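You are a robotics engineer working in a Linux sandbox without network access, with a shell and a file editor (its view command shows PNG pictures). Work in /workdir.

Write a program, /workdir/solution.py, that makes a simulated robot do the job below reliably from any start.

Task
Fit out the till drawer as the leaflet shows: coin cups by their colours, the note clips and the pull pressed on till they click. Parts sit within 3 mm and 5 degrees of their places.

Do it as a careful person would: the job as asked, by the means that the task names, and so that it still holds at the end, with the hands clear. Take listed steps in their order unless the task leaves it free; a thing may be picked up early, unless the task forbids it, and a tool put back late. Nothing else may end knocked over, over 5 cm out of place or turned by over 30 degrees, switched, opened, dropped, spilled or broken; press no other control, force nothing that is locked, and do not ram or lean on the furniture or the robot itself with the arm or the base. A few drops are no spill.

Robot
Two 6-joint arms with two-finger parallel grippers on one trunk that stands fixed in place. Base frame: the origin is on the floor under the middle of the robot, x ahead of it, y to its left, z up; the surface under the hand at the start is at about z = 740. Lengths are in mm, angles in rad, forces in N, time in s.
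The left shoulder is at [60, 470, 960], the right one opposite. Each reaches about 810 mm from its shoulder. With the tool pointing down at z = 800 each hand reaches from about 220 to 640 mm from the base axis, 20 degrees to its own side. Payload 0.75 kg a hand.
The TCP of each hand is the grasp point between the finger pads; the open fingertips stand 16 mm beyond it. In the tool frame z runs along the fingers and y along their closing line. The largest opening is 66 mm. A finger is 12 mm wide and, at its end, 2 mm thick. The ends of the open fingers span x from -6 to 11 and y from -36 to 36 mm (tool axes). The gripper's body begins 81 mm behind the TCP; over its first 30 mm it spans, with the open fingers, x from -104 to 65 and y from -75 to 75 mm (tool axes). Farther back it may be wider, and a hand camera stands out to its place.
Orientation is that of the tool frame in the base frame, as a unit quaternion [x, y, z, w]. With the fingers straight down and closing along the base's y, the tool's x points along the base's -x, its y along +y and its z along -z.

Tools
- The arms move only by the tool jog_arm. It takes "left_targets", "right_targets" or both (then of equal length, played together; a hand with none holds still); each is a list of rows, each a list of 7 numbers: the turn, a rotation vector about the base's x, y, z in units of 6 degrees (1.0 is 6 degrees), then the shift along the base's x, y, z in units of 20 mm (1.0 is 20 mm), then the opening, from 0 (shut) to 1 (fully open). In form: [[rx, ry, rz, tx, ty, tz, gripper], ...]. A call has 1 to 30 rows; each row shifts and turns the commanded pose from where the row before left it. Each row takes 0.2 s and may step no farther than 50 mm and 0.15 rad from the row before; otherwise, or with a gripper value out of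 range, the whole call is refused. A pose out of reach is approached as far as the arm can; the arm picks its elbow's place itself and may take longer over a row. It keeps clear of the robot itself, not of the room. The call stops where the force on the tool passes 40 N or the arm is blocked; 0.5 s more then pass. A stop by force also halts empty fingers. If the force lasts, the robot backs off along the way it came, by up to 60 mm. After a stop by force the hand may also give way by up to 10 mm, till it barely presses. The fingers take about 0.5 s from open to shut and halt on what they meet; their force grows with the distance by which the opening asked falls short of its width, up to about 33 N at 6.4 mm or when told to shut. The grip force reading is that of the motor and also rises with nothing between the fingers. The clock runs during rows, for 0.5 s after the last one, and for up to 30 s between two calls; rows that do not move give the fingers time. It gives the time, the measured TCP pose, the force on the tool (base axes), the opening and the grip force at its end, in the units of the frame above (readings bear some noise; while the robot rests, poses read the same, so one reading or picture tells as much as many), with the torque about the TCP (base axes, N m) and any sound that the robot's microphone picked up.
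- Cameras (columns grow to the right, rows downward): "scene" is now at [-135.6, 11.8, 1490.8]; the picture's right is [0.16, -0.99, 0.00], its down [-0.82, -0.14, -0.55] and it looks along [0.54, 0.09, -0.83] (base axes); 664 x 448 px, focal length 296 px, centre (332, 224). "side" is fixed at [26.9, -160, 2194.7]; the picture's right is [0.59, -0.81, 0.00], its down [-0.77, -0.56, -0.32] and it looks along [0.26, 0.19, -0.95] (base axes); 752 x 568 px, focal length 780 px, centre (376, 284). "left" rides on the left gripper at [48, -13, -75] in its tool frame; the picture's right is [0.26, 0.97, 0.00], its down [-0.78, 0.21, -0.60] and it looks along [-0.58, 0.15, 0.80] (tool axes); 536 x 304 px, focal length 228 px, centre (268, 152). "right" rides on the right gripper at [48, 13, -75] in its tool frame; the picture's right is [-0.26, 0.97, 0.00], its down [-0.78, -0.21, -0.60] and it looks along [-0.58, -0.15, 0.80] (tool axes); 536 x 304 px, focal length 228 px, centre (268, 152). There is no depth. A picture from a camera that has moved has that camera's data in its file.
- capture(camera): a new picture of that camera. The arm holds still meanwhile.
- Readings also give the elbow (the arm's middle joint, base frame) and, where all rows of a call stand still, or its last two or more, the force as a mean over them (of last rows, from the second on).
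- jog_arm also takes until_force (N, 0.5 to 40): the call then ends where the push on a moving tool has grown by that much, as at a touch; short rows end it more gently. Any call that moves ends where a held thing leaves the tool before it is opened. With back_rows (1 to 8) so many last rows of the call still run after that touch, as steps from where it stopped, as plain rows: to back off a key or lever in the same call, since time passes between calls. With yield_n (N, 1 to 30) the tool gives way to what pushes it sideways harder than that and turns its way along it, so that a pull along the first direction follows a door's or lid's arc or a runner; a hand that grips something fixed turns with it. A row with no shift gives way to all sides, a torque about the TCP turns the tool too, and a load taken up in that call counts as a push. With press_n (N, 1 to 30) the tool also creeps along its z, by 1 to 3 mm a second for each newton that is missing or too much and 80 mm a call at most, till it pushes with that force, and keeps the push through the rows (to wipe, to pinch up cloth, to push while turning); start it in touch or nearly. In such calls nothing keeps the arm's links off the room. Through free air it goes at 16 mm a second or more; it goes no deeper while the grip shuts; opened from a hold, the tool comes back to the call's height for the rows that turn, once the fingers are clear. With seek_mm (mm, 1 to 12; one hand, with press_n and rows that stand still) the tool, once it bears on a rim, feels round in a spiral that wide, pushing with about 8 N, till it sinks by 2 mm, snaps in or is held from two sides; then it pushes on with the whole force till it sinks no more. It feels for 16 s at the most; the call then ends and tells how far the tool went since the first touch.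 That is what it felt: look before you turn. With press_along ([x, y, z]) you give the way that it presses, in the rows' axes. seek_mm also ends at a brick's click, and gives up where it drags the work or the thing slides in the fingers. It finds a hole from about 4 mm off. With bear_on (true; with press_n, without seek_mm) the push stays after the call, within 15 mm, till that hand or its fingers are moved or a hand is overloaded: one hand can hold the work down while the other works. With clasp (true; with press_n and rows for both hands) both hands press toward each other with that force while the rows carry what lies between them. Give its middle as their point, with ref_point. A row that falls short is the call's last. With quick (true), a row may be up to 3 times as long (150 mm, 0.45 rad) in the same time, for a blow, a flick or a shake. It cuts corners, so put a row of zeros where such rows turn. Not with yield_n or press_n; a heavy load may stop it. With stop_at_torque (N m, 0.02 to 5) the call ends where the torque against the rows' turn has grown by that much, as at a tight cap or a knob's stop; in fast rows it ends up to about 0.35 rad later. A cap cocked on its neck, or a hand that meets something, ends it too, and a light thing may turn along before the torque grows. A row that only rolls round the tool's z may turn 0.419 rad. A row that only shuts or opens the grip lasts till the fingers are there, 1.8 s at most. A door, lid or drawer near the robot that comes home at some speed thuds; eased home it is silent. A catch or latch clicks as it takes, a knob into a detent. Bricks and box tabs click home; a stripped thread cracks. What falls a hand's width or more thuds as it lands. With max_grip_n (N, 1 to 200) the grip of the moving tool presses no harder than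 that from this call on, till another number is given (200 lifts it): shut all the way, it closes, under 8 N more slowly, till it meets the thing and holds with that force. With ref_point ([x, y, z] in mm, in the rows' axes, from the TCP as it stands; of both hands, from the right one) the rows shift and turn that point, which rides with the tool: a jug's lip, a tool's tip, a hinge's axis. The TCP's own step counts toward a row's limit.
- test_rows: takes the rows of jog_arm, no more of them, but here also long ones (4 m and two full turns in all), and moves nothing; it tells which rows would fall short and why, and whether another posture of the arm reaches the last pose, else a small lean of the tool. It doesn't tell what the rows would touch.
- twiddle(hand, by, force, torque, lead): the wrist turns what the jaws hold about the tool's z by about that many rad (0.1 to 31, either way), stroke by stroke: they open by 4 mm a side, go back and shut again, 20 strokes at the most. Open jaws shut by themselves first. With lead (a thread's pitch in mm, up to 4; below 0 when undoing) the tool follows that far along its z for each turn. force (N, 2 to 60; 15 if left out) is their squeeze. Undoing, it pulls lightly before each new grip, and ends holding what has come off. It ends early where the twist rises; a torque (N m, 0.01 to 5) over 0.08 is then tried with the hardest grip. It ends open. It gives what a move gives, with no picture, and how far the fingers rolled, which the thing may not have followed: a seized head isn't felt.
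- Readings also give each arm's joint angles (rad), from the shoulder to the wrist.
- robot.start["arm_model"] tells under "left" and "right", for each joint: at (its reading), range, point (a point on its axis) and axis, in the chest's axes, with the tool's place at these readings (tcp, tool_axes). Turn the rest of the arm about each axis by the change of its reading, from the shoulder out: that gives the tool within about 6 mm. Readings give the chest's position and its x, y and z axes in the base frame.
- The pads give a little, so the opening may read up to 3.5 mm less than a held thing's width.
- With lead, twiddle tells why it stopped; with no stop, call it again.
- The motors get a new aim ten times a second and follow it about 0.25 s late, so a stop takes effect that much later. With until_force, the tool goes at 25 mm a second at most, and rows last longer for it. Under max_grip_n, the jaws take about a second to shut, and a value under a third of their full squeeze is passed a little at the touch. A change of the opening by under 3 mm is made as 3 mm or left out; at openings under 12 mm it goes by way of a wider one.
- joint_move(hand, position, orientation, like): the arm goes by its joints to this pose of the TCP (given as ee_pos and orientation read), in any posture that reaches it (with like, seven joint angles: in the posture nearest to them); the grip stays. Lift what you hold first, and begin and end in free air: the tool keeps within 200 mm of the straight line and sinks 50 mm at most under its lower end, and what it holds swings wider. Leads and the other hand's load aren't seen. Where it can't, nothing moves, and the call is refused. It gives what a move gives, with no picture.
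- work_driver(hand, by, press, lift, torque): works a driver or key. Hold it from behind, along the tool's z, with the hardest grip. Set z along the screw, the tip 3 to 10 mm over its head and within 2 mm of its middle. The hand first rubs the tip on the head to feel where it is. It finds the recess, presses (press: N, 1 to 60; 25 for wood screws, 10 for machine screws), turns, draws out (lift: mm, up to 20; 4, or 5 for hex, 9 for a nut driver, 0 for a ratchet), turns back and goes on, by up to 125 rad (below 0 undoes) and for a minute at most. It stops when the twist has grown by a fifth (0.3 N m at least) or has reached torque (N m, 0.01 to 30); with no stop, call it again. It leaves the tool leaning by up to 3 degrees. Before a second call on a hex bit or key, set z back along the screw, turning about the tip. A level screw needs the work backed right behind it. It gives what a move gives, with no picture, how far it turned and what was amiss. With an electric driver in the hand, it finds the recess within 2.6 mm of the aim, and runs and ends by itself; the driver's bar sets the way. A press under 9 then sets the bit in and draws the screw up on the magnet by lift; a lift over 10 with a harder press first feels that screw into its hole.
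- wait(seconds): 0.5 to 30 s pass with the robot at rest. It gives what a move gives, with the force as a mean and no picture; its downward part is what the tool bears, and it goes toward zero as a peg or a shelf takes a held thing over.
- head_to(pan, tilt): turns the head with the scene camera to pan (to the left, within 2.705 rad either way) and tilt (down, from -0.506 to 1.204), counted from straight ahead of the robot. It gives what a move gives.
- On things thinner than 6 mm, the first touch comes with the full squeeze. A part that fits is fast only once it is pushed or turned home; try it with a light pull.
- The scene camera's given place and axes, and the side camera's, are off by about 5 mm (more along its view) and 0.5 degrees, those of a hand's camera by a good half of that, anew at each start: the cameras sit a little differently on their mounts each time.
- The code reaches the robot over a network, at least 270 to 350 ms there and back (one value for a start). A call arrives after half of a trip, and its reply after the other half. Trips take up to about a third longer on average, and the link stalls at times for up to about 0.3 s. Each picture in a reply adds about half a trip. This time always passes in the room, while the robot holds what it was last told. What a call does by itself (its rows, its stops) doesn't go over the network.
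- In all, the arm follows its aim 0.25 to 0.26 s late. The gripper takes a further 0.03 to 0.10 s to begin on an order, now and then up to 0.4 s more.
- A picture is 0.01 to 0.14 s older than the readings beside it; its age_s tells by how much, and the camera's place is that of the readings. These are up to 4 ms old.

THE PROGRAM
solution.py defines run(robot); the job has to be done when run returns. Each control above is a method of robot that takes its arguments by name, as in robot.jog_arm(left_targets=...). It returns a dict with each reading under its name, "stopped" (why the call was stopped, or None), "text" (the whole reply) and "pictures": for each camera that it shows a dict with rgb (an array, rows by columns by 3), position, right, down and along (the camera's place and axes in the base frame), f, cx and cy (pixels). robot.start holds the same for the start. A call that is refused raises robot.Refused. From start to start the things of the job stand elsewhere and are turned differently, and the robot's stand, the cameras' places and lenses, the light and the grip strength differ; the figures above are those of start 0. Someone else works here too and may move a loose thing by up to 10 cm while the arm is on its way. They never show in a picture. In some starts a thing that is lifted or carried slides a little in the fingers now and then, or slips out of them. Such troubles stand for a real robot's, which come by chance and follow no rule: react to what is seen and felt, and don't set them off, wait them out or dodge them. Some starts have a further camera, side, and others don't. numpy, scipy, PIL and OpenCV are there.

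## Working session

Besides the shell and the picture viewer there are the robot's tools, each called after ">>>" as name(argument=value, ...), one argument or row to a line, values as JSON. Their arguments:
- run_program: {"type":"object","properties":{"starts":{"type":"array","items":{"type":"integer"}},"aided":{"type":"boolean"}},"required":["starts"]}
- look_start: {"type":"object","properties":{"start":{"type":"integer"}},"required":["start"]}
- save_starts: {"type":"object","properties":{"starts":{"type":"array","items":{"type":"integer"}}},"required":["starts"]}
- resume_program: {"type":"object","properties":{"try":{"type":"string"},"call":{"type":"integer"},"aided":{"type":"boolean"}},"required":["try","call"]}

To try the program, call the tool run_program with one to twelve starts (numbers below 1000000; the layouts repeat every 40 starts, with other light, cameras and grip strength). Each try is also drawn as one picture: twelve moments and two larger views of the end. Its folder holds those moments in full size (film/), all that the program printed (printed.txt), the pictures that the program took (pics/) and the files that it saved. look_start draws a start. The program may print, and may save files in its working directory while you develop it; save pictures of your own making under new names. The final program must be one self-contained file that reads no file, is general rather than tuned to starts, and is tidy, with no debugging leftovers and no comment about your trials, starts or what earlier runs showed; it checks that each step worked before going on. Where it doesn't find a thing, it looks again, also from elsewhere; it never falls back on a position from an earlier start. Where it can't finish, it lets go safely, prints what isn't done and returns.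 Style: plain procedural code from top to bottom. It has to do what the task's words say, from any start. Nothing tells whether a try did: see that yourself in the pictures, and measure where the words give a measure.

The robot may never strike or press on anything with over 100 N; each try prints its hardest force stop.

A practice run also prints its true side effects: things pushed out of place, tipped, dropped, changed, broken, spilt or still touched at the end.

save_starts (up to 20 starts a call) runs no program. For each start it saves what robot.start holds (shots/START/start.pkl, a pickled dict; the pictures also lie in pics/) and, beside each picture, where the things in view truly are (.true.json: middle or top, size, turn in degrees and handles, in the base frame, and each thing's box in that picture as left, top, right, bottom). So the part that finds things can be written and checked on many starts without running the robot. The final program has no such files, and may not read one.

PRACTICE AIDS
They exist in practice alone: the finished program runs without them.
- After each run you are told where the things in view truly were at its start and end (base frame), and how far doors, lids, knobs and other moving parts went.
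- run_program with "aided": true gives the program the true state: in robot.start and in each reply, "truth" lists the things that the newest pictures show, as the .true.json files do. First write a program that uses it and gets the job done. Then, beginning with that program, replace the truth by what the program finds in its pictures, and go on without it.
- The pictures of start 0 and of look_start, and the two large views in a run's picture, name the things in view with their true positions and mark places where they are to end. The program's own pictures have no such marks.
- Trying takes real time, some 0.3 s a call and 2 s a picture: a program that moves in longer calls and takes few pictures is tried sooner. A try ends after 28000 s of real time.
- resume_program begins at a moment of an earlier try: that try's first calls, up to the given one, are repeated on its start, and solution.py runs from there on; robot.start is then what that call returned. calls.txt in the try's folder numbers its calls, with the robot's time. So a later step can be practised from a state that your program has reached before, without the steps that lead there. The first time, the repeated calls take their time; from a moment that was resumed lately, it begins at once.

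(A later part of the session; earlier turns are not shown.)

>>> run_program(
  starts=[98,97,100,101,102,104,105,107],
  aided=true,
)

```text
start 98: the program ran to its end; ended at 2175 s after 1018 calls; force stops 0; side effects: none; picture: runs/040_start98/film.png
truly, at the start (base frame, mm): till drawer box middle [457.0, -137.0, 767.0], turned 169.0 degrees; long divider middle [375.0, -381.0, 757.0], turned -6.0 degrees; long divider middle [386.0, -420.0, 757.0], turned -5.0 degrees; short divider middle [368.0, -456.0, 757.0], turned -6.0 degrees; short divider middle [364.0, -494.0, 757.0], turned -6.0 degrees; short divider middle [361.0, -532.0, 757.0], turned -6.0 degrees; oak front middle [421.0, -290.0, 763.0], turned 174.0 degrees; coin cup middle [416.0, 218.0, 760.0], turned -104.0 degrees; coin cup middle [320.0, 341.0, 760.0], turned -127.0 degrees; coin cup middle [395.0, 58.0, 760.0], turned 6.0 degrees; coin cup middle [276.0, 152.0, 760.0], turned -82.0 degrees; coin cup middle [480.0, 359.0, 760.0], turned 171.0 degrees; coin cup middle [293.0, 244.0, 760.0], turned -155.0 degrees; coin cup middle [320.0, 55.0, 760.0], turned 94.0 degrees; coin cup middle [371.0, 157.0, 760.0], turned -99.0 degrees; brass pull middle [245.0, -63.0, 748.0], turned -92.0 degrees
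truly, at the end (base frame, mm): till drawer box middle [410.0, -74.0, 767.0], turned 173.0 degrees; long divider middle [420.0, 7.0, 761.0], turned 173.0 degrees; long divider middle [413.0, -49.0, 761.0], turned -7.0 degrees; short divider middle [410.0, -79.0, 761.0], turned -97.0 degrees; short divider middle [338.0, -71.0, 761.0], turned -97.0 degrees; short divider middle [482.0, -88.0, 761.0], turned -97.0 degrees; oak front middle [423.0, 31.0, 771.0], turned 173.0 degrees; coin cup middle [540.0, -35.0, 768.0], turned -6.0 degrees; coin cup middle [508.0, -31.0, 768.0], turned -7.0 degrees; coin cup middle [469.0, -26.0, 768.0], turned 173.0 degrees; coin cup middle [398.0, -18.0, 768.0], turned 173.0 degrees; coin cup middle [437.0, -23.0, 768.0], turned -7.0 degrees; coin cup middle [364.0, -14.0, 768.0], turned 174.0 degrees; coin cup middle [324.0, -10.0, 768.0], turned 173.0 degrees; coin cup middle [292.0, -6.0, 768.0], turned -7.0 degrees; brass pull middle [424.0, 44.0, 771.0], turned -7.0 degrees
SURVEY t=108 b 1 d 2 d 2 d? 2 d? 2 d 2 f? 108 c 2 c? 4 c 2 c 3 c 3 c 3 c 2 c 2 p 2 unknown: []
0:287 1:362 2:513 3:588 4:734 5:868 6:957 7:1036 8:1121 9:1194 10:1251 11:1314 12:1373 13:1445 14:1534 15:1638 16:1950 17!!:2002 18:2166

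start 97: the program ran to its end; ended at 1789 s after 928 calls; force stops 0; side effects: none; picture: runs/040_start97/film.png
truly, at the start (base frame, mm): till drawer box middle [443.0, 4.0, 767.0], turned -90.0 degrees; long divider middle [386.0, -243.0, 757.0], turned -7.0 degrees; long divider middle [381.0, -281.0, 757.0], turned -7.0 degrees; short divider middle [377.0, -319.0, 757.0], turned -7.0 degrees; short divider middle [372.0, -356.0, 757.0], turned -7.0 degrees; short divider middle [368.0, -394.0, 757.0], turned -7.0 degrees; oak front middle [391.0, -200.0, 767.0], turned 173.0 degrees; coin cup middle [420.0, 400.0, 760.0], turned -122.0 degrees; coin cup middle [296.0, 449.0, 760.0], turned -24.0 degrees; coin cup middle [406.0, 225.0, 760.0], turned -125.0 degrees; coin cup middle [302.0, 305.0, 760.0], turned -105.0 degrees; coin cup middle [399.0, 497.0, 760.0], turned 116.0 degrees; coin cup middle [317.0, 369.0, 760.0], turned -69.0 degrees; coin cup middle [295.0, 227.0, 760.0], turned -87.0 degrees; coin cup middle [442.0, 336.0, 760.0], turned -95.0 degrees; brass pull middle [261.0, 72.0, 748.0], turned -99.0 degrees
truly, at the end (base frame, mm): till drawer box middle [443.0, 16.0, 767.0], turned -79.0 degrees; long divider middle [419.0, 11.0, 761.0], turned 101.0 degrees; long divider middle [364.0, 0.0, 761.0], turned 101.0 degrees; short divider middle [449.0, 17.0, 761.0], turned 11.0 degrees; short divider middle [463.0, -53.0, 761.0], turned 11.0 degrees; short divider middle [435.0, 88.0, 761.0], turned 11.0 degrees; oak front middle [340.0, -5.0, 771.0], turned -79.0 degrees; coin cup middle [374.0, 96.0, 768.0], turned 101.0 degrees; coin cup middle [367.0, 128.0, 768.0], turned -79.0 degrees; coin cup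 middle [381.0, 58.0, 768.0], turned -79.0 degrees; coin cup middle [402.0, -44.0, 768.0], turned 101.0 degrees; coin cup middle [395.0, -13.0, 768.0], turned 101.0 degrees; coin cup middle [387.0, 26.0, 768.0], turned -79.0 degrees; coin cup middle [416.0, -117.0, 768.0], turned 101.0 degrees; coin cup middle [410.0, -85.0, 768.0], turned 101.0 degrees; brass pull middle [327.0, -7.0, 771.0], turned -79.0 degrees
SURVEY t=94 b 1 d? 1 d 1 d? 1 d? 1 d? 1 f? 1 c 3 c 4 c 2 c 3 c 3 c 4 c 3 c 3 p 3 unknown: []
0:336 1:398 2:528 3:608 4:694 5:778 6:839 7:901 8:954 9:1011 10:1071 11:1155 12:1217 13:1300 14:1356 15:1410 16!!:1631 17:1713 18:1780

start 100: the program ran to its end; ended at 1800 s after 877 calls; force stops 0; side effects: none; picture: runs/040_start100/film.png
truly, at the start (base frame, mm): till drawer box middle [421.0, -21.0, 767.0], turned -89.0 degrees; long divider middle [400.0, -268.0, 757.0], turned 4.0 degrees; long divider middle [402.0, -305.0, 757.0], turned 4.0 degrees; short divider middle [405.0, -343.0, 757.0], turned 4.0 degrees; short divider middle [408.0, -381.0, 757.0], turned 4.0 degrees; short divider middle [411.0, -419.0, 757.0], turned 4.0 degrees; oak front middle [396.0, -225.0, 767.0], turned -176.0 degrees; coin cup middle [199.0, 264.0, 760.0], turned 6.0 degrees; coin cup middle [261.0, 450.0, 760.0], turned -14.0 degrees; coin cup middle [341.0, 175.0, 760.0], turned -86.0 degrees; coin cup middle [342.0, 325.0, 760.0], turned -46.0 degrees; coin cup middle [327.0, 414.0, 760.0], turned 3.0 degrees; coin cup middle [269.0, 285.0, 760.0], turned -61.0 degrees; coin cup middle [229.0, 75.0, 760.0], turned -57.0 degrees; coin cup middle [444.0, 279.0, 760.0], turned -79.0 degrees; brass pull middle [249.0, -86.0, 748.0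], turned -64.0 degrees
truly, at the end (base frame, mm): till drawer box middle [419.0, -22.0, 767.0], turned -87.0 degrees; long divider middle [394.0, -23.0, 761.0], turned 93.0 degrees; long divider middle [338.0, -26.0, 761.0], turned 93.0 degrees; short divider middle [420.0, 50.0, 761.0], turned 3.0 degrees; short divider middle [428.0, -94.0, 761.0], turned 3.0 degrees; short divider middle [424.0, -22.0, 761.0], turned 3.0 degrees; oak front middle [314.0, -27.0, 771.0], turned -87.0 degrees; coin cup middle [363.0, 28.0, 768.0], turned -87.0 degrees; coin cup middle [361.0, 67.0, 768.0], turned -87.0 degrees; coin cup middle [359.0, 99.0, 768.0], turned -87.0 degrees; coin cup middle [366.0, -44.0, 768.0], turned 93.0 degrees; coin cup middle [368.0, -76.0, 768.0], turned 93.0 degrees; coin cup middle [364.0, -4.0, 768.0], turned -87.0 degrees; coin cup middle [372.0, -149.0, 768.0], turned 93.0 degrees; coin cup middle [370.0, -117.0, 768.0], turned 93.0 degrees; brass pull middle [301.0, -28.0, 771.0], turned -87.0 degrees
SURVEY t=168 b 5 d 9 d 4 d 4 d 5 d 5 f 5 c 68 c 6 c 5 c 5 c 6 c 5 c 6 c 6 p 5 unknown: []
0:224 1:326 2:421 3:494 4:560 5:642 6:702 7:765 8:918 9:973 10:1058 11:1136 12:1200 13:1298 14:1362 15:1531 16:1628 17!!:1691 18:1790

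start 101: the program ran to its end; ended at 2087 s after 1076 calls; force stops 0; side effects: till pull is still touched; picture: runs/040_start101/film.png
truly, at the start (base frame, mm): till drawer box middle [401.0, -113.0, 767.0], turned -101.0 degrees; long divider middle [353.0, -359.0, 757.0], turned -6.0 degrees; long divider middle [349.0, -397.0, 757.0], turned -6.0 degrees; short divider middle [345.0, -435.0, 757.0], turned -6.0 degrees; short divider middle [341.0, -473.0, 757.0], turned -6.0 degrees; short divider middle [337.0, -511.0, 757.0], turned -6.0 degrees; oak front middle [357.0, -317.0, 767.0], turned 174.0 degrees; coin cup middle [371.0, 251.0, 760.0], turned -77.0 degrees; coin cup middle [365.0, 319.0, 760.0], turned -102.0 degrees; coin cup middle [485.0, 107.0, 760.0], turned -16.0 degrees; coin cup middle [288.0, 195.0, 760.0], turned -127.0 degrees; coin cup middle [450.0, 385.0, 760.0], turned -89.0 degrees; coin cup middle [286.0, 307.0, 760.0], turned -70.0 degrees; coin cup middle [252.0, 119.0, 760.0], turned -68.0 degrees; coin cup middle [381.0, 139.0, 760.0], turned -82.0 degrees; brass pull middle [233.0, -74.0, 748.0], turned -81.0 degrees
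truly, at the end (base frame, mm): till drawer box middle [388.0, -115.0, 767.0], turned -97.0 degrees; long divider middle [363.0, -112.0, 761.0], turned 83.0 degrees; long divider middle [308.0, -104.0, 761.0], turned 83.0 degrees; short divider middle [403.0, -44.0, 761.0], turned -8.0 degrees; short divider middle [384.0, -187.0, 761.0], turned -8.0 degrees; short divider middle [394.0, -116.0, 761.0], turned -8.0 degrees; oak front middle [284.0, -102.0, 771.0], turned -97.0 degrees; coin cup middle [351.0, 15.0, 768.0], turned -97.0 degrees; coin cup middle [342.0, -56.0, 768.0], turned 83.0 degrees; coin cup middle [347.0, -17.0, 768.0], turned -97.0 degrees; coin cup middle [333.0, -127.0, 768.0], turned -98.0 degrees; coin cup middle [338.0, -88.0, 768.0], turned -97.0 degrees; coin cup middle [328.0, -159.0, 768.0], turned -98.0 degrees; coin cup middle [319.0, -232.0, 768.0], turned 83.0 degrees; coin cup middle [324.0, -200.0, 768.0], turned 82.0 degrees; brass pull middle [260.0, -96.0, 842.0], turned 82.0 degrees
SURVEY t=114 b 4 d 3 d 2 d 1 d 2 d? 2 f 3 c 6 c 6 c 4 c 6 c 6 c 6 c 6 c 5 p 3 unknown: []
0:171 1:235 2:300 3:374 4:462 5:530 6:583 7:658 8:713 9:890 10:976 11:1092 12:1150 13:1285 14:1354 15:1446 16:1545 17:1631 18!!:2087

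start 102: the program ran to its end; ended at 1083 s after 557 calls; force stops 1, the hardest at 40 N; side effects: till along2 is still touched; picture: runs/040_start102/film.png
truly, at the start (base frame, mm): till drawer box middle [486.0, 1.0, 767.0], turned -84.0 degrees; long divider middle [402.0, -232.0, 757.0], turned -3.0 degrees; long divider middle [412.0, -270.0, 757.0], turned -2.0 degrees; short divider middle [399.0, -308.0, 757.0], turned -3.0 degrees; short divider middle [397.0, -346.0, 757.0], turned -3.0 degrees; short divider middle [396.0, -384.0, 757.0], turned -3.0 degrees; oak front middle [404.0, -189.0, 767.0], turned 177.0 degrees; coin cup middle [371.0, 388.0, 760.0], turned 1.0 degrees; coin cup middle [303.0, 448.0, 760.0], turned -90.0 degrees; coin cup middle [415.0, 249.0, 760.0], turned -91.0 degrees; coin cup middle [273.0, 308.0, 760.0], turned -105.0 degrees; coin cup middle [530.0, 491.0, 760.0], turned 92.0 degrees; coin cup middle [307.0, 378.0, 760.0], turned -96.0 degrees; coin cup middle [287.0, 136.0, 760.0], turned -87.0 degrees; coin cup middle [354.0, 258.0, 760.0], turned 165.0 degrees; brass pull middle [284.0, 10.0, 748.0], turned -75.0 degrees
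truly, at the end (base frame, mm): till drawer box middle [350.0, 21.0, 767.0], turned -61.0 degrees; long divider middle [328.0, 8.0, 761.0], turned -62.0 degrees; long divider middle [279.0, -18.0, 761.0], turned 119.0 degrees; short divider middle [322.0, 87.0, 761.0], turned 29.0 degrees; short divider middle [356.0, 23.0, 761.0], turned 29.0 degrees; short divider middle [392.0, -41.0, 843.0], turned 28.0 degrees; oak front middle [404.0, -189.0, 767.0], turned 177.0 degrees; coin cup middle [371.0, 388.0, 760.0], turned 1.0 degrees; coin cup middle [303.0, 448.0, 760.0], turned -90.0 degrees; coin cup middle [415.0, 249.0, 760.0], turned -91.0 degrees; coin cup middle [273.0, 308.0, 760.0], turned -105.0 degrees; coin cup middle [530.0, 491.0, 760.0], turned 92.0 degrees; coin cup middle [307.0, 378.0, 760.0], turned -96.0 degrees; coin cup middle [418.0, 320.0, 760.0], turned 13.0 degrees; coin cup middle [354.0, 258.0, 760.0], turned 165.0 degrees; brass pull middle [462.0, 446.0, 748.0], turned -28.0 degrees
SURVEY t=97 b 6 d? 8 d 8 d? 7 d? 8 d? 10 f? 7 c? 8 c 5 c 5 c 4 c 7 c 4 c 3 c 4 p 4 unknown: []
0:268 1:363 2:473 3:622 4!!:1078 5!!:1078

start 104: the program ran to its end; ended at 2343 s after 1089 calls; force stops 0; side effects: none; picture: runs/040_start104/film.png
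truly, at the start (base frame, mm): till drawer box middle [589.0, -18.0, 767.0], turned 93.0 degrees; long divider middle [537.0, -274.0, 757.0], turned 4.0 degrees; long divider middle [540.0, -312.0, 757.0], turned 4.0 degrees; short divider middle [543.0, -350.0, 757.0], turned 4.0 degrees; short divider middle [546.0, -388.0, 757.0], turned 4.0 degrees; short divider middle [549.0, -426.0, 757.0], turned 4.0 degrees; oak front middle [528.0, -232.0, 767.0], turned -176.0 degrees; coin cup middle [479.0, 322.0, 760.0], turned -64.0 degrees; coin cup middle [379.0, 400.0, 760.0], turned 62.0 degrees; coin cup middle [436.0, 158.0, 760.0], turned -85.0 degrees; coin cup middle [355.0, 191.0, 760.0], turned 67.0 degrees; coin cup middle [479.0, 425.0, 760.0], turned -89.0 degrees; coin cup middle [348.0, 315.0, 760.0], turned -92.0 degrees; coin cup middle [401.0, 82.0, 760.0], turned 90.0 degrees; coin cup middle [396.0, 256.0, 760.0], turned -81.0 degrees; brass pull middle [370.0, -135.0, 748.0], turned -81.0 degrees
truly, at the end (base frame, mm): till drawer box middle [447.0, 167.0, 767.0], turned 97.0 degrees; long divider middle [472.0, 170.0, 761.0], turned 97.0 degrees; long divider middle [528.0, 177.0, 761.0], turned 97.0 degrees; short divider middle [450.0, 95.0, 761.0], turned -173.0 degrees; short divider middle [433.0, 238.0, 761.0], turned -173.0 degrees; short divider middle [442.0, 167.0, 761.0], turned -173.0 degrees; oak front middle [551.0, 180.0, 771.0], turned 97.0 degrees; coin cup middle [511.0, 82.0, 768.0], turned -83.0 degrees; coin cup middle [506.0, 121.0, 768.0], turned -83.0 degrees; coin cup middle [515.0, 50.0, 768.0], turned 97.0 degrees; coin cup middle [494.0, 226.0, 768.0], turned -83.0 degrees; coin cup middle [498.0, 194.0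, 768.0], turned -83.0 degrees; coin cup middle [503.0, 153.0, 768.0], turned 97.0 degrees; coin cup middle [489.0, 265.0, 768.0], turned -83.0 degrees; coin cup middle [486.0, 298.0, 768.0], turned -83.0 degrees; brass pull middle [564.0, 181.0, 771.0], turned -83.0 degrees
SURVEY t=123 b 4 d 5 d 4 d? 5 d? 5 d 5 f? 5 c 3 c? 1 c 4 c 3 c? 2 c 3 c 4 c 4 p 4 unknown: []
0:438 1:512 2:600 3:756 4:881 5:1003 6:1126 7:1221 8:1332 9:1443 10:1510 11:1579 12:1638 13:1694 14:1780 15:1895 16:2005 17!!:2132 18:2333

start 105: the program ran to its end; ended at 2058 s after 1013 calls; force stops 1, the hardest at 48 N; side effects: till pull is still touched; picture: runs/040_start105/film.png
truly, at the start (base frame, mm): till drawer box middle [491.0, -101.0, 767.0], turned -87.0 degrees; long divider middle [452.0, -325.0, 757.0], turned 4.0 degrees; long divider middle [455.0, -362.0, 757.0], turned 4.0 degrees; short divider middle [458.0, -400.0, 757.0], turned 4.0 degrees; short divider middle [461.0, -438.0, 757.0], turned 4.0 degrees; short divider middle [463.0, -476.0, 757.0], turned 4.0 degrees; oak front middle [449.0, -282.0, 767.0], turned -176.0 degrees; coin cup middle [359.0, 291.0, 760.0], turned -98.0 degrees; coin cup middle [306.0, 367.0, 760.0], turned -160.0 degrees; coin cup middle [477.0, 149.0, 760.0], turned -54.0 degrees; coin cup middle [390.0, 117.0, 760.0], turned -112.0 degrees; coin cup middle [376.0, 367.0, 760.0], turned -126.0 degrees; coin cup middle [281.0, 282.0, 760.0], turned 38.0 degrees; coin cup middle [301.0, 130.0, 760.0], turned -132.0 degrees; coin cup middle [292.0, 203.0, 760.0], turned -74.0 degrees; brass pull middle [320.0, -139.0, 748.0], turned -116.0 degrees
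truly, at the end (base frame, mm): till drawer box middle [342.0, -79.0, 767.0], turned -88.0 degrees; long divider middle [317.0, -80.0, 761.0], turned 92.0 degrees; long divider middle [261.0, -81.0, 761.0], turned 92.0 degrees; short divider middle [376.0, -239.0, 753.0], turned 1.0 degrees; short divider middle [348.0, -79.0, 761.0], turned 1.0 degrees; short divider middle [346.0, -7.0, 761.0], turned 2.0 degrees; oak front middle [237.0, -82.0, 771.0], turned -88.0 degrees; coin cup middle [287.0, -27.0, 768.0], turned -89.0 degrees; coin cup middle [287.0, 12.0, 768.0], turned 92.0 degrees; coin cup middle [286.0, 45.0, 768.0], turned -88.0 degrees; coin cup middle [288.0, -60.0, 768.0], turned -89.0 degrees; coin cup middle [289.0, -99.0, 768.0], turned -89.0 degrees; coin cup middle [290.0, -131.0, 768.0], turned 91.0 degrees; coin cup middle [292.0, -205.0, 768.0], turned 92.0 degrees; coin cup middle [291.0, -170.0, 768.0], turned 92.0 degrees; brass pull middle [-37.0, -277.0, 841.0], turned -165.0 degrees
SURVEY t=113 b 4 d 4 d 5 d? 5 d? 5 d? 6 f? 4 c 5 c 4 c 5 c 4 c 5 c 4 c 3 c 4 p 7 unknown: []
0:285 1:353 2:442 3:527 4!!:684 5:775 6:838 7:903 8:959 9:1015 10:1109 11:1188 12:1261 13:1393 14:1460 15:1551 16:1646 17:1867 18!!:2048

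start 107: the program ran to its end; ended at 2014 s after 985 calls; force stops 0; side effects: none; picture: runs/040_start107/film.png
truly, at the start (base frame, mm): till drawer box middle [565.0, 78.0, 767.0], turned -84.0 degrees; long divider middle [557.0, -180.0, 757.0], turned 6.0 degrees; long divider middle [561.0, -218.0, 757.0], turned 6.0 degrees; short divider middle [565.0, -256.0, 757.0], turned 6.0 degrees; short divider middle [569.0, -293.0, 757.0], turned 6.0 degrees; short divider middle [573.0, -331.0, 757.0], turned 6.0 degrees; oak front middle [553.0, -137.0, 767.0], turned -174.0 degrees; coin cup middle [461.0, 421.0, 760.0], turned -119.0 degrees; coin cup middle [360.0, 485.0, 760.0], turned 19.0 degrees; coin cup middle [440.0, 266.0, 760.0], turned 175.0 degrees; coin cup middle [367.0, 330.0, 760.0], turned -142.0 degrees; coin cup middle [462.0, 505.0, 760.0], turned -131.0 degrees; coin cup middle [358.0, 394.0, 760.0], turned -94.0 degrees; coin cup middle [361.0, 222.0, 760.0], turned 13.0 degrees; coin cup middle [472.0, 351.0, 760.0], turned 18.0 degrees; brass pull middle [365.0, 105.0, 748.0], turned -93.0 degrees
truly, at the end (base frame, mm): till drawer box middle [478.0, 72.0, 767.0], turned -85.0 degrees; long divider middle [453.0, 70.0, 761.0], turned 95.0 degrees; long divider middle [397.0, 66.0, 761.0], turned 95.0 degrees; short divider middle [477.0, 145.0, 761.0], turned 5.0 degrees; short divider middle [489.0, 1.0, 761.0], turned 5.0 degrees; short divider middle [483.0, 72.0, 761.0], turned 5.0 degrees; oak front middle [373.0, 64.0, 771.0], turned -85.0 degrees; coin cup middle [420.0, 120.0, 768.0], turned 95.0 degrees; coin cup middle [414.0, 191.0, 768.0], turned -85.0 degrees; coin cup middle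 [417.0, 159.0, 768.0], turned 95.0 degrees; coin cup middle [426.0, 48.0, 768.0], turned 95.0 degrees; coin cup middle [423.0, 88.0, 768.0], turned 95.0 degrees; coin cup middle [429.0, 16.0, 768.0], turned 94.0 degrees; coin cup middle [432.0, -24.0, 768.0], turned -85.0 degrees; coin cup middle [434.0, -57.0, 768.0], turned 95.0 degrees; brass pull middle [360.0, 63.0, 771.0], turned 95.0 degrees
SURVEY t=113 b 5 d 8 d 42 d? 8 d? 8 d? 8 f? 10 c 5 c? 3 c? 5 c? 5 c 5 c? 2 c? 95 c 5 p 4 unknown: []
0:235 1:335 2:503 3:606 4:737 5:848 6:912 7:977 8:1036 9:1143 10:1206 11:1290 12:1351 13:1545 14:1602 15:1732 16:1888 17!!:1888 18:2004
```

```bash
cd /workdir/dev; cat st.py
```

```text
"""st.py RUNPREFIX steps... : one compact line per step"""
import sys,glob,re
want=[int(a) for a in sys.argv[2:]]
for d in sorted(glob.glob('/workdir/runs/'+sys.argv[1]+'*')):
    k=-3; out={}
    for l in open(d+'/trace.txt'):
        w=l.split()
        if len(w)<3 or not w[0].isdigit(): continue
        nums=[float(x) for x in re.findall(r'-?\d+\.?\d*',' '.join(w[3:]).replace('np.int64','').replace('np.float64',''))]
        o=out.setdefault(k,[]); t=w[2]; ax=1 if k==18 else 2
        if t=='STEP': k=int(w[3]); out.setdefault(k,[]).append('@'+w[0])
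        elif t=='aim':
            if o and o[-1].startswith('a') and o[-1][1:].isdigit(): o[-1]='a%d'%(int(o[-1][1:])+1)
            else: o.append('a1')
        elif t=='height': o.append('%.0f/%.0f'%(nums[ax],nums[3+ax]))
        elif t=='RESULT': o.append('R%s(%.0f/%.0f)'%('' if w[-7:].count('None')==0 else '?',nums[ax],nums[3+ax]))
        elif t=='closed': o.append('%s%s'%(w[3][0].upper(),w[-2].replace('.0','')) + ('' if abs(float(w[-2])-float(w[-1])-.9)<.8 else '=%s'%w[-1]))
        elif t=='TROUBLE':
            s='!'+' '.join(w[3:9])
            if not o or not o[-1].endswith(s+'!'): o.append('[%s]%s!'%(w[0],s))
        elif t=='CRASH': o.append('CRASH')
        elif t=='slid': o.append('SLID%.0f'%max(abs(nums[0]),abs(nums[1])))
        elif t=='MARK': o.append(' '.join(w[3:]))
        elif t=='reply' and 'heard' in l: o.append('*'+re.search(r"'heard': '([^']*)",l).group(1))
    for k,o in out.items():
        if (not want or k in want) and o: print(d.split('start')[1],k,' '.join(o))
```

```bash
cd /workdir && ls && ls src && wc -l src/* && ls -d runs/04* 2>/dev/null; cat dev/tr.sh; cat dev/st.py
```

```text
dev
ortho.py
pics
runs
shots
solution.py
src
start0
survey.py
v
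01_head.py
02_geom.py
03_solid.py
04_shapes.py
05_state.py
06_edges.py
07_find.py
08_reach.py
09_move.py
10_look.py
11_kinds.py
12_plan.py
13_handle.py
14_box.py
15_seat.py
16_job.py
    20 src/01_head.py
    87 src/02_geom.py
   104 src/03_solid.py
    89 src/04_shapes.py
   124 src/05_state.py
   162 src/06_edges.py
   217 src/07_find.py
    95 src/08_reach.py
   188 src/09_move.py
   258 src/10_look.py
    98 src/11_kinds.py
   118 src/12_plan.py
   193 src/13_handle.py
   167 src/14_box.py
   267 src/15_seat.py
   134 src/16_job.py
  2321 total
runs/040_start100
runs/040_start101
runs/040_start102
runs/040_start104
runs/040_start105
runs/040_start107
runs/040_start97
runs/040_start98
#!/bin/bash
# tr.sh RUN from to
awk -v a=${2:-0} -v b=${3:-99999} '$1>=a && $1<=b' /workdir/runs/$1*/trace.txt | grep -v "fit \|finds\|detect\|way round\|truth\|offsets" | sed 's/np.int64//g; s/np.float64//g' | cut -c1-${4:-150}
"""st.py RUNPREFIX steps... : one compact line per step"""
import sys,glob,re
want=[int(a) for a in sys.argv[2:]]
for d in sorted(glob.glob('/workdir/runs/'+sys.argv[1]+'*')):
    k=-3; out={}
    for l in open(d+'/trace.txt'):
        w=l.split()
        if len(w)<3 or not w[0].isdigit(): continue
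        nums=[float(x) for x in re.findall(r'-?\d+\.?\d*',' '.join(w[3:]).replace('np.int64','').replace('np.float64',''))]
        o=out.setdefault(k,[]); t=w[2]; ax=1 if k==18 else 2
        if t=='STEP': k=int(w[3]); out.setdefault(k,[]).append('@'+w[0])
        elif t=='aim':
            if o and o[-1].startswith('a') and o[-1][1:].isdigit(): o[-1]='a%d'%(int(o[-1][1:])+1)
            else: o.append('a1')
        elif t=='height': o.append('%.0f/%.0f'%(nums[ax],nums[3+ax]))
        elif t=='RESULT': o.append('R%s(%.0f/%.0f)'%('' if w[-7:].count('None')==0 else '?',nums[ax],nums[3+ax]))
        elif t=='closed': o.append('%s%s'%(w[3][0].upper(),w[-2].replace('.0','')) + ('' if abs(float(w[-2])-float(w[-1])-.9)<.8 else '=%s'%w[-1]))
        elif t=='TROUBLE':
            s='!'+' '.join(w[3:9])
            if not o or not o[-1].endswith(s+'!'): o.append('[%s]%s!'%(w[0],s))
        elif t=='CRASH': o.append('CRASH')
        elif t=='slid': o.append('SLID%.0f'%max(abs(nums[0]),abs(nums[1])))
        elif t=='MARK': o.append(' '.join(w[3:]))
        elif t=='reply' and 'heard' in l: o.append('*'+re.search(r"'heard': '([^']*)",l).group(1))
    for k,o in out.items():
        if (not want or k in want) and o: print(d.split('start')[1],k,' '.join(o))
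```

```bash
cd /workdir && cat src/16_job.py && cat dev/hooks.py
```

```text
# ---------------------------------------------------------------- the job

def set_up(robot):
    vars(world).update(robot=robot, clicks=0, begun=False, overhang=0, unsought=False, last_trouble=None)
    world.upper_arm = solid([block(-30, 85, -35, 35, -20, 330)], 'black', 14)
    world.forearm = solid([block(-30, 30, -35, 35, -30, 320)], 'black', 10)
    world.arms = [add_arm('left', 1, robot.start), add_arm('right', -1, robot.start)]
    world.box_room = solid([block(-175, 175, -170, 140, 0, 60)], 'birch', 40)
    add_node('platform', None, np.eye(4), spread_of(0, 0), solid([block(-300, PLATFORM, -650, 650, 700, 835)], 'black', 40))
    world.kinds = make_kinds()
    world.places = list_places()
    world.box, *world.fixtures = (add_thing(world.kinds[name]) for name in ('box', 'leaflet', 'rail', 'rack'))
    world.parts = [add_thing(place.kind) for place in world.places]
    for name in {part.name for part in world.parts}:
        study(world.kinds[name])
    for arm in world.arms:
        joint_move(arm, parking(arm))
        arm.parked = True
    robot.head_to(pan=.05, tilt=.93)
    world.scene = add_node('scene', None, np.eye(4), spread_of((5, 5, 8), .5))
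    world.scene.M = camera_frame(snap(world.scene))


def survey():
    """Finds the things, and learns the errors of joints and cameras from looks at the box."""
    outline_table(world.scene)
    detect(world.scene, [world.box, *world.fixtures])
    detect(world.scene, [part for part in world.parts if part.kind.plain])
    if world.box.M is None:
        raise Trouble('the box was not found')
    for arm in world.arms:
        look(arm.camera)
        for distance in (280, 240, 200, 180, 180, 180):
            go_and_see(pose(world.box)[:3, 3] + [*rng.normal(size=2) * 30, 25], [world.box], [arm], distance, distance / 5)
            look(arm.camera, world.box)
        dev_note('offsets', arm.name, arm.offset / DEG, np.sqrt(np.diag(world.cov)[arm.slot]) / DEG)  # dev
    for fixture in world.fixtures[1:]:
        if known(fixture):
            camera = go_and_see(pose(fixture)[:3, 3], distance=240, margin=55)
            review(camera)
            detect(camera, world.parts)
    search(world.fixtures + world.parts)
    world.begun, world.overhang = True, 60
    dev_survey()  # dev
    return True


def recover():
    """Gets the hands up and away from whatever they were at."""
    for arm in world.arms:
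        if arm.M[Z, Z] < -.4 and arm.M[Z, 3] < TABLE + 100:
            if not arm.held and arm.opening < arm.width:
                set_fingers(arm, arm.width + 10)
            lift(arm, TABLE + 125 - arm.M[Z, 3])


def try_to(step, *details):
    """Takes a step and gives its outcome. Where there is trouble, it says so and gets the hands clear."""
    for action in (lambda: step(*details), recover, recover):
        try:
            return action()
        except Trouble as trouble:
            complain(trouble)


def fetch(place, whim):
    """Takes up a loose part that suits the place, once the box is in reach and clear of strays. Gives the arm that holds it, or None."""
    strays = [part for part in loose_parts() if in_box(apply(pose(part), part.shape.skin)).any()]
    parts = strays or [part for part in loose_parts() if part.kind is place.kind]
    if not parts:
        world.unsought = True
        raise Trouble('no %s is to be found' % place.kind.name)
    for part in parts:
        if part.misses > 1:
            part.misses = 0
            return nudge(part)
        if part.kind is not place.kind:
            return move_aside(part, [(world.box_room, pose(world.box))])
    if not strays and reach_costs(pose(world.box)[None], place, 0)[0] > 5 and place.box_tries <= whim:
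        place.box_tries += bring_box(world.places[place.number:])
        return None
    part, arm, index, extra = best_pick(parts, onward_costs(place), whim)
    if not take(part, arm, index, extra):
        return None
    if np.abs(miss(part, place)).max() < 10:
        slide(arm, shift(*-12 * way_in(place)) @ arm.M, 6)
    lift(arm)
    return arm


def advance(place, whim):
    """Does the next thing that brings a part nearer to the place. True once the part is home."""
    find_lost()
    if place.part is None:
        arm = next((arm for arm in world.arms if arm.held), None) or fetch(place, whim)
        if arm is None:
            return False
        part = arm.held
        if part.kind is not place.kind:
            return put_away(arm)
        costs = direct_costs(arm, place)
        dev_note('direct', costs)  # dev
        if change_grip(arm, place, costs.min() - 2):
            return False
        if costs.min() == np.inf:
            return put_away(arm)
        seat(arm, place, place.kind.alike[costs.argmin()])
    return place.part is not None and finish(place)


def rest_arms():
    if known(world.box):
        empty_hands()
    for arm in world.arms:
        park(arm)
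    return True


def do_job():
    if not any(try_to(survey) for _ in range(3)):
        return
    any(try_to(bring_box, world.places) for _ in range(3))
    for place in world.places:
        place.done = any(try_to(advance, place, attempt // 5) for attempt in range(30))
        if not place.done:
            return


def run(robot):
    set_up(robot)
    do_job()
    any(try_to(rest_arms) for _ in range(3))
    left_over = [place.kind.name for place in world.places if not place.done]
    print('Not done: ' + ', '.join(left_over) if left_over else 'The till drawer is fitted out.')
# ---- dev hooks (not in the final program)
import os, pickle, time, sys, glob, json, traceback
np.set_printoptions(precision=2, suppress=True, linewidth=170)
class DevStop(BaseException): pass
DEV = Record(begun=0., calls=0, t=0., out=None, pics=[], jogs=[], last=None, truth=None, n=0, t0=time.time())
def dev_note(*a):
    if DEV.out is None: DEV.out = open('trace.txt', 'w')
    print('%d %.0f' % (DEV.calls, DEV.t), *[round(float(x), 2) if isinstance(x, (float, np.floating)) else x for x in a], file=DEV.out, flush=True)
def dev_robot(robot):
    def wrap(name):
        def call(**kw):
            r = getattr(robot, name)(**kw); DEV.calls += 1; DEV.t = r.get('time_s', DEV.t); DEV.last = r
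            odd = {k: v for k, v in r.items() if v is not None and k not in robot.start and k not in ("truth", "taken", "pictures") and v != "" and 'joints allow' not in k and 'mean' not in k}
            if 'click' in r['text'] or 'sound' in r['text']: dev_note('SOUND', [l for l in r['text'].split('\n') if 'click' in l or 'sound' in l])
            if odd or r.get('stopped'): dev_note('  reply', name, r.get('stopped'), odd)
            if DEV.t - DEV.begun > CFG.get('limit', 500): dev_note('LIMIT'); raise DevStop()
            return r
        return call
    return Record(start=robot.start, Refused=robot.Refused, **{n: wrap(n) for n in ('jog_arm', 'capture', 'joint_move', 'head_to', 'wait')})
def dev_reply(arm, rows, reply): pass
def dev_jog(arm, touching):
    r = DEV.last
    with open('jogs.pkl', 'ab') as f: pickle.dump(dict(call=DEV.calls, side=arm.side, aim=arm.aim, want=arm.want, q=arm.q, way=arm.way, sag=arm.sag, touching=touching, synced=arm.synced, held=arm.held and arm.held.name, F=np.r_[r[arm.name + '_wrist_force'], r[arm.name + '_wrist_torque']]), f)
def dev_snap(camera, reply):
    DEV.n += 1; DEV.shot = reply['pictures'][camera.name]; DEV.truth = reply.get('truth'); os.makedirs('v', exist_ok=True)
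    cv2.imwrite('v/%d.png' % DEV.calls, np.asarray(DEV.shot['rgb'])[..., 2::-1]); DEV.piccall = DEV.calls
def dev_done(camera):
    with open('views.pkl', 'ab') as f:
        pickle.dump(dict(call=DEV.piccall, cam=camera.name, C=pose(camera), f=DEV.shot['f'], cx=DEV.shot['cx'], cy=DEV.shot['cy'], truth=DEV.truth,
                         bodies=[(n.name + ('%d' % (n.M[1, 3] > 0 or n is n.parent.fingers[1]) if 'finger' in n.name else ''), pose(n)) for n in world.nodes if n.shape is not None and known(n)]), f)
def dev_fit(camera, thing, f, tag=''):
    if f is not None: dev_note('    fit', camera.name[0], thing.name, tag, 'n%d s%.2f w%.2f u%.0f' % (f.count, f.score, f.weakest, f.surprise), 'd%.1f' % norm(f.twist[:3]), '' if quality(f) > thing.kind.fair else 'BAD')
def dev_truth(tag):
    if not DEV.truth: return
    for t in DEV.truth:
        c = [n for n in [world.box] + world.parts if known(n) and n.name.split()[-1] == t['name'].split()[-1]]
        if not c: continue
        d = [apply(pose(n), np.array([0, 0, 27.]) if n is world.box else np.zeros(3)) - t['centre'] for n in c]; k = np.argmin(norm(d, axis=1))
        if c[k] is world.box or c[k].parent is not None or in_box(pose(c[k])[:3, 3]): dev_note('    truth', tag, t['name'], d[k].round(1), t['yaw'], t['tilt'])
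CFG = json.load(open('/workdir/dev/cfg.json'))
def dev_step(k):
    steps = CFG.get('steps')
    if steps is not None and k not in steps and k >= 0: return False
    dev_note('STEP', k, world.places[k].kind.name, 'cpu %.0f' % time.process_time(), 'real %.0f' % (time.time() - DEV.t0))
    robot, world.robot = world.robot, None; DEV.begun = DEV.t
    for n in world.nodes:
        if hasattr(n, 'pic'): n.pic = Record(f=n.pic.f, size=n.pic.size, centre=n.pic.centre)
    with open('ck_%d.pkl' % DEV.calls, 'wb') as f: pickle.dump((DEV.calls, DEV.t, world), f)
    open('ck_%d_%.1f.t' % (DEV.calls, DEV.t), 'w'); world.robot = robot
    return True
def dev_resume(robot):
    if robot.start['time_s'] < 1: return False
    src = CFG['resume']
    DEV.calls, DEV.t, w = pickle.load(open('/workdir/runs/%s/ck_%d.pkl' % tuple(src), 'rb'))
    vars(world).update(vars(w)); world.robot = robot; DEV.begun = DEV.t
    exec(CFG.get('exec', ''))
    if CFG.get('rekind'):
        for name, kind in make_kinds().items(): vars(world.kinds[name]).update(vars(kind))
        for n in [world.box] + world.parts: n.shape = n.kind.shape
    return True
def dev_survey():
    for arm in world.arms: park(arm)
    snap(world.scene); dev_done(world.scene); out = []
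    for t in DEV.truth or []:
        c = [n for n in [world.box] + world.parts if known(n) and n.name.split()[-1] == t['name'].split()[-1] and ('divider' not in n.name or n.name == t['name'])]
        if not c: out.append(t['name'] + ' MISSING'); continue
        d = [apply(pose(n), n.shape.middle) - t['centre'] for n in c]; k = np.argmin(norm(d, axis=1))
        out.append('%s%s %.0f' % (t['name'].split()[-1][0], '' if certainty(c[k]) > 3 else '?', norm(d[k])))
    print('SURVEY t=%.0f' % DEV.t, ' '.join(out), 'unknown:', [n.name for n in world.fixtures + world.parts if not known(n)])
def dev_state():
    return ' '.join('%d%s' % (p.number, '' if p.done else '!') for p in world.places if p.number in CFG.get('steps', range(19)))
def run(robot):
    global print
    robot = dev_robot(robot); say = print; times = []
    print = lambda *a, **k: say(*a, **k) if 'file' in k or 'SURVEY' in str(a[0]) else None
    try:
        if not dev_resume(robot):
            set_up(robot)
            if not any(try_to(survey) for _ in range(3)): return
            dev_step(-2)
            any(try_to(bring_box, world.places) for _ in range(3))
        for k, place in enumerate(world.places):
            if not place.done and dev_step(k):
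                try: place.done = any(try_to(advance, place, attempt // 5) for attempt in range(30))
                except DevStop:
                    DEV.begun = DEV.t; try_to(recover)
                except Exception:
                    dev_note('CRASH', traceback.format_exc()); say('CRASH', traceback.format_exc()[-300:]); try_to(recover)
                times.append('%d%s:%.0f' % (k, '' if place.done else '!!', DEV.t))
                if not place.done and (CFG.get('halt') or sum('!' in t for t in times) >= CFG.get('fails', 3)): break
        dev_step(-1)
        any(try_to(rest_arms) for _ in range(3))
        snap(world.scene); dev_done(world.scene)
    except DevStop: pass
    finally: say(' '.join(times))
```

```bash
cd /workdir/dev && python3 st.py 040 4 14 15 16 17 18 | cut -c1-700
```

```text
100 4 @238 R6 a2 -0/-0 R(-0/0)
100 14 @628 L16.4 a2 2/3 -0/1 *snap R(1/2)
100 15 @659 L16.4 a4 10/10 15/16 a4 5/6 16/17 a7 1/2 1/2 *snap R(-0/1)
100 16 @751 L2.7 R16.4 a2 2/3 1/4 *snap R(1/2)
100 17 @796 [801]!the note clip is not where! [828]!no way to take a note! [828]!the note clip can be neither! [828]!no way to take a note! [828]!the note clip can be neither! [828]!no way to take a note! [828]!the note clip can be neither! [828]!no way to take a note! [828]!the note clip can be neither! [828]!no way to take a note! [828]!the note clip can be neither! [828]!no way to take a note! [828]!the note clip can be neither! [828]!no way to take a note! [828]!the note clip can be neither! [828]!no way to take a note! [828]!the note clip can be neither! [828]!no way to take a note! [828]!the note clip can be neither! [828]!no way to take a note! [828]!the note clip can be neither! [828
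100 18 @828 R10 a3 -5/-4 P12 P16 P20 *snap 0/0 R(0/1)
101 4 @184 R6 a3 13/28 -1/1 R(0/1)
101 14 @641 L16.4 a3 2/2 0/2 *snap R(-0/0)
101 15 @680 L2.7 R16.4 a3 2/3 -0/1 *snap R(-1/0)
101 16 @726 L16.2 R16.4 a2 1/2 1/2 *snap R(0/1)
101 17 @776 L16.4 R16.4 a1 2/2 -0/0 *snap R(0/1)
101 18 @817 R10 L10 a3 -6/-6 -20/-20 a3 -7/-6 -22/-21 a2 -6/-5 -23/-22 a2 -6/-6 -22/-21 [930]!the pull does not go in! [931]!no free spot for the pull! a2 -6/-6 -22/-21 a3 -6/-6 -22/-22 a3 -6/-5 -22/-21 a3 -7/-6 -22/-21 [1021]!the pull does not go in! [1022]!no free spot for the pull! a1 -4/-4 [1038]!the fingers did not close on! -21/-21 -20/-20 a2 -5/-5 -22/-21 a1
102 4 @333 [337]!the short divider is not where! [486]!no way to take a short! [486]!the short divider can be neither! [486]!no way to take a short! [486]!the short divider can be neither! [486]!no way to take a short! [486]!the short divider can be neither! [486]!no way to take a short! [486]!the short divider can be neither! [486]!no way to take a short! [486]!the short divider can be neither! [486]!no way to take a short! NUDGE [495]!no way to take a short! NUDGE [499]!stopped in row 11 (left hand):! R6 [544]!the box is not where it!
104 4 @347 R6 L6 a2 -0/1 R(-0/1)
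104 14 @781 L16.4 a7 2/2 *snap 0/0 R(-0/-0)
104 15 @823 L16.4 a2 6/7 19/20 a4 3/4 1/3 *snap R(-0/0)
104 16 @881 L16.4 a2 10/11 17/19 a4 3/3 *snap 0/1 R(-0/1)
104 17 @934 [943]!the fingers met something on the! NUDGE [966]!the note clip is not where! [996]!no way to take a note! [996]!the note clip can be neither! [996]!no way to take a note! [996]!the note clip can be neither! [996]!no way to take a note! [996]!the note clip can be neither! [996]!no way to take a note! [996]!the note clip can be neither! [996]!no way to take a note! [996]!the note clip can be neither! [996]!no way to take a note! [996]!the note clip can be neither! [996]!no way to take a note! [996]!the note clip can be neither! [996]!no way to take a note! [996]!the note clip can be neither! [996]!no way to take a note! [996]!the note clip can be neither! [996]!no way to take a 
104 18 @996 SLID3 SLID3 R10 L10 a2 -2/-2 P12 *snap 0/0 R(-0/1)
105 4 @259 R6 [274]!a part slipped out of the! [279]!no way to take a short! NUDGE [292]!the short divider is not where! [336]!no way to take a short! [336]!the short divider can be neither! [336]!no way to take a short! [336]!the short divider can be neither! [336]!no way to take a short! [336]!the short divider can be neither! [336]!no way to take a short! [336]!the short divider can be neither! [336]!no way to take a short! [336]!the short divider can be neither! [336]!no way to take a short! [336]!the short divider can be neither! [336]!no way to take a short! [336]!the short divider can be neither! [336]!no way to take a short! [336]!the short divider can be neither! [336]!no way to tak
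105 14 @676 L16.4 a3 1/1 0/0 *snap R(0/1)
105 15 @709 L2.7 R16.4 a2 1/1 -1/-1 *snap R(-1/-0)
105 16 @753 L2.7 R16.4 a3 2/2 1/1 *snap R(-0/-0)
105 17 @799 [809]!the fingers met something on the! NUDGE [833]!the note clip is not where! L16.4 R16.4 a5 0/1 -2/-1 *snap R(-0/-0)
105 18 @910 R10 a7 -18/-18 -33/-32 a7 [974]!the pull does not go in! *thud [988]!no clear way for the right! [989]!stopped in row 3 (right hand):! [992]!no clear way for the right! [996]!the pull is not where it! [1011]!no way to take a pull! [1011]!the pull can be neither taken! [1011]!no way to take a pull! [1011]!the pull can be neither taken! [1011]!no way to take a pull! [1011]!the pull can be neither taken! [1011]!no way to take a pull! [1011]!the pull can be neither taken! [1011]!no way to take a pull! [1011]!the pull can be neither taken! [1011]!no way to take a pull! [1011]!the pull can be neither taken! [1011]!no way to take a pull! [1011]!the pull can be neither taken! [1011]!no w
107 4 @288 R6 a1 24/32 9/16 38/48 a3 -2/-2 R(-0/0)
107 14 @754 L16.4 a2 1/1 *snap -1/-1 R(-1/-0)
107 15 @783 L16.4 R20 L16.4 a3 4/5 *snap -0/-0 R(0/0)
107 16 @846 SLID1 L16.4 R16.2 L20 a1 2/2 -1/4 *snap R(-0/4)
107 17 @923 [923]!no way to take a note!
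107 18 @923 L10 R10 a3 -1/-1 P12 *snap 1/1 R(0/1)
97 4 @321 R6 a6 -1/0 R(-4/0)
97 14 @668 L16.4 a2 1/2 0/1 *snap R(0/1)
97 15 @697 L16.4 a1 1/2 1/1 *snap R(-1/-0)
97 16 @726
97 17 @847 L2.7 R20 a2 0/1 -1/-0 *snap R(-0/1)
97 18 @888 R10 a2 -3/-2 P12 P16 *snap -0/1 R(0/2)
98 4 @281 R6 a3 11/14 4/18 46/50 a4 -0/1 R(0/0)
98 14 @685 L2.7 R16.4 a3 2/3 -1/-0 *snap R(-0/0)
98 15 @730 L16.2 R16.4 a4 2/2 -1/-0 *snap R(-1/-0)
98 16 @778 L16.2 R20 a2 2/2 2/2 R(-1/1) *snap R(-1/1)
98 17 @917 [917]!no way to take a note! NUDGE [933]!the note clip is not where! [938]!no way to take a note! [938]!the note clip can be neither! [938]!no way to take a note! [938]!the note clip can be neither! [938]!no way to take a note! [938]!the note clip can be neither! [938]!no way to take a note! [938]!the note clip can be neither! [938]!no way to take a note! [938]!the note clip can be neither! [938]!no way to take a note! [938]!the note clip can be neither! [938]!no way to take a note! [938]!the note clip can be neither! [938]!no way to take a note! [938]!the note clip can be neither! [938]!no way to take a note! [938]!the note clip can be neither! [938]!no way to take a note! [938]!
98 18 @938 R10 L10 a2 -6/-5 -20/-19 a2 -2/-1 P12 P16 *snap 0/1 R(0/1)
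```

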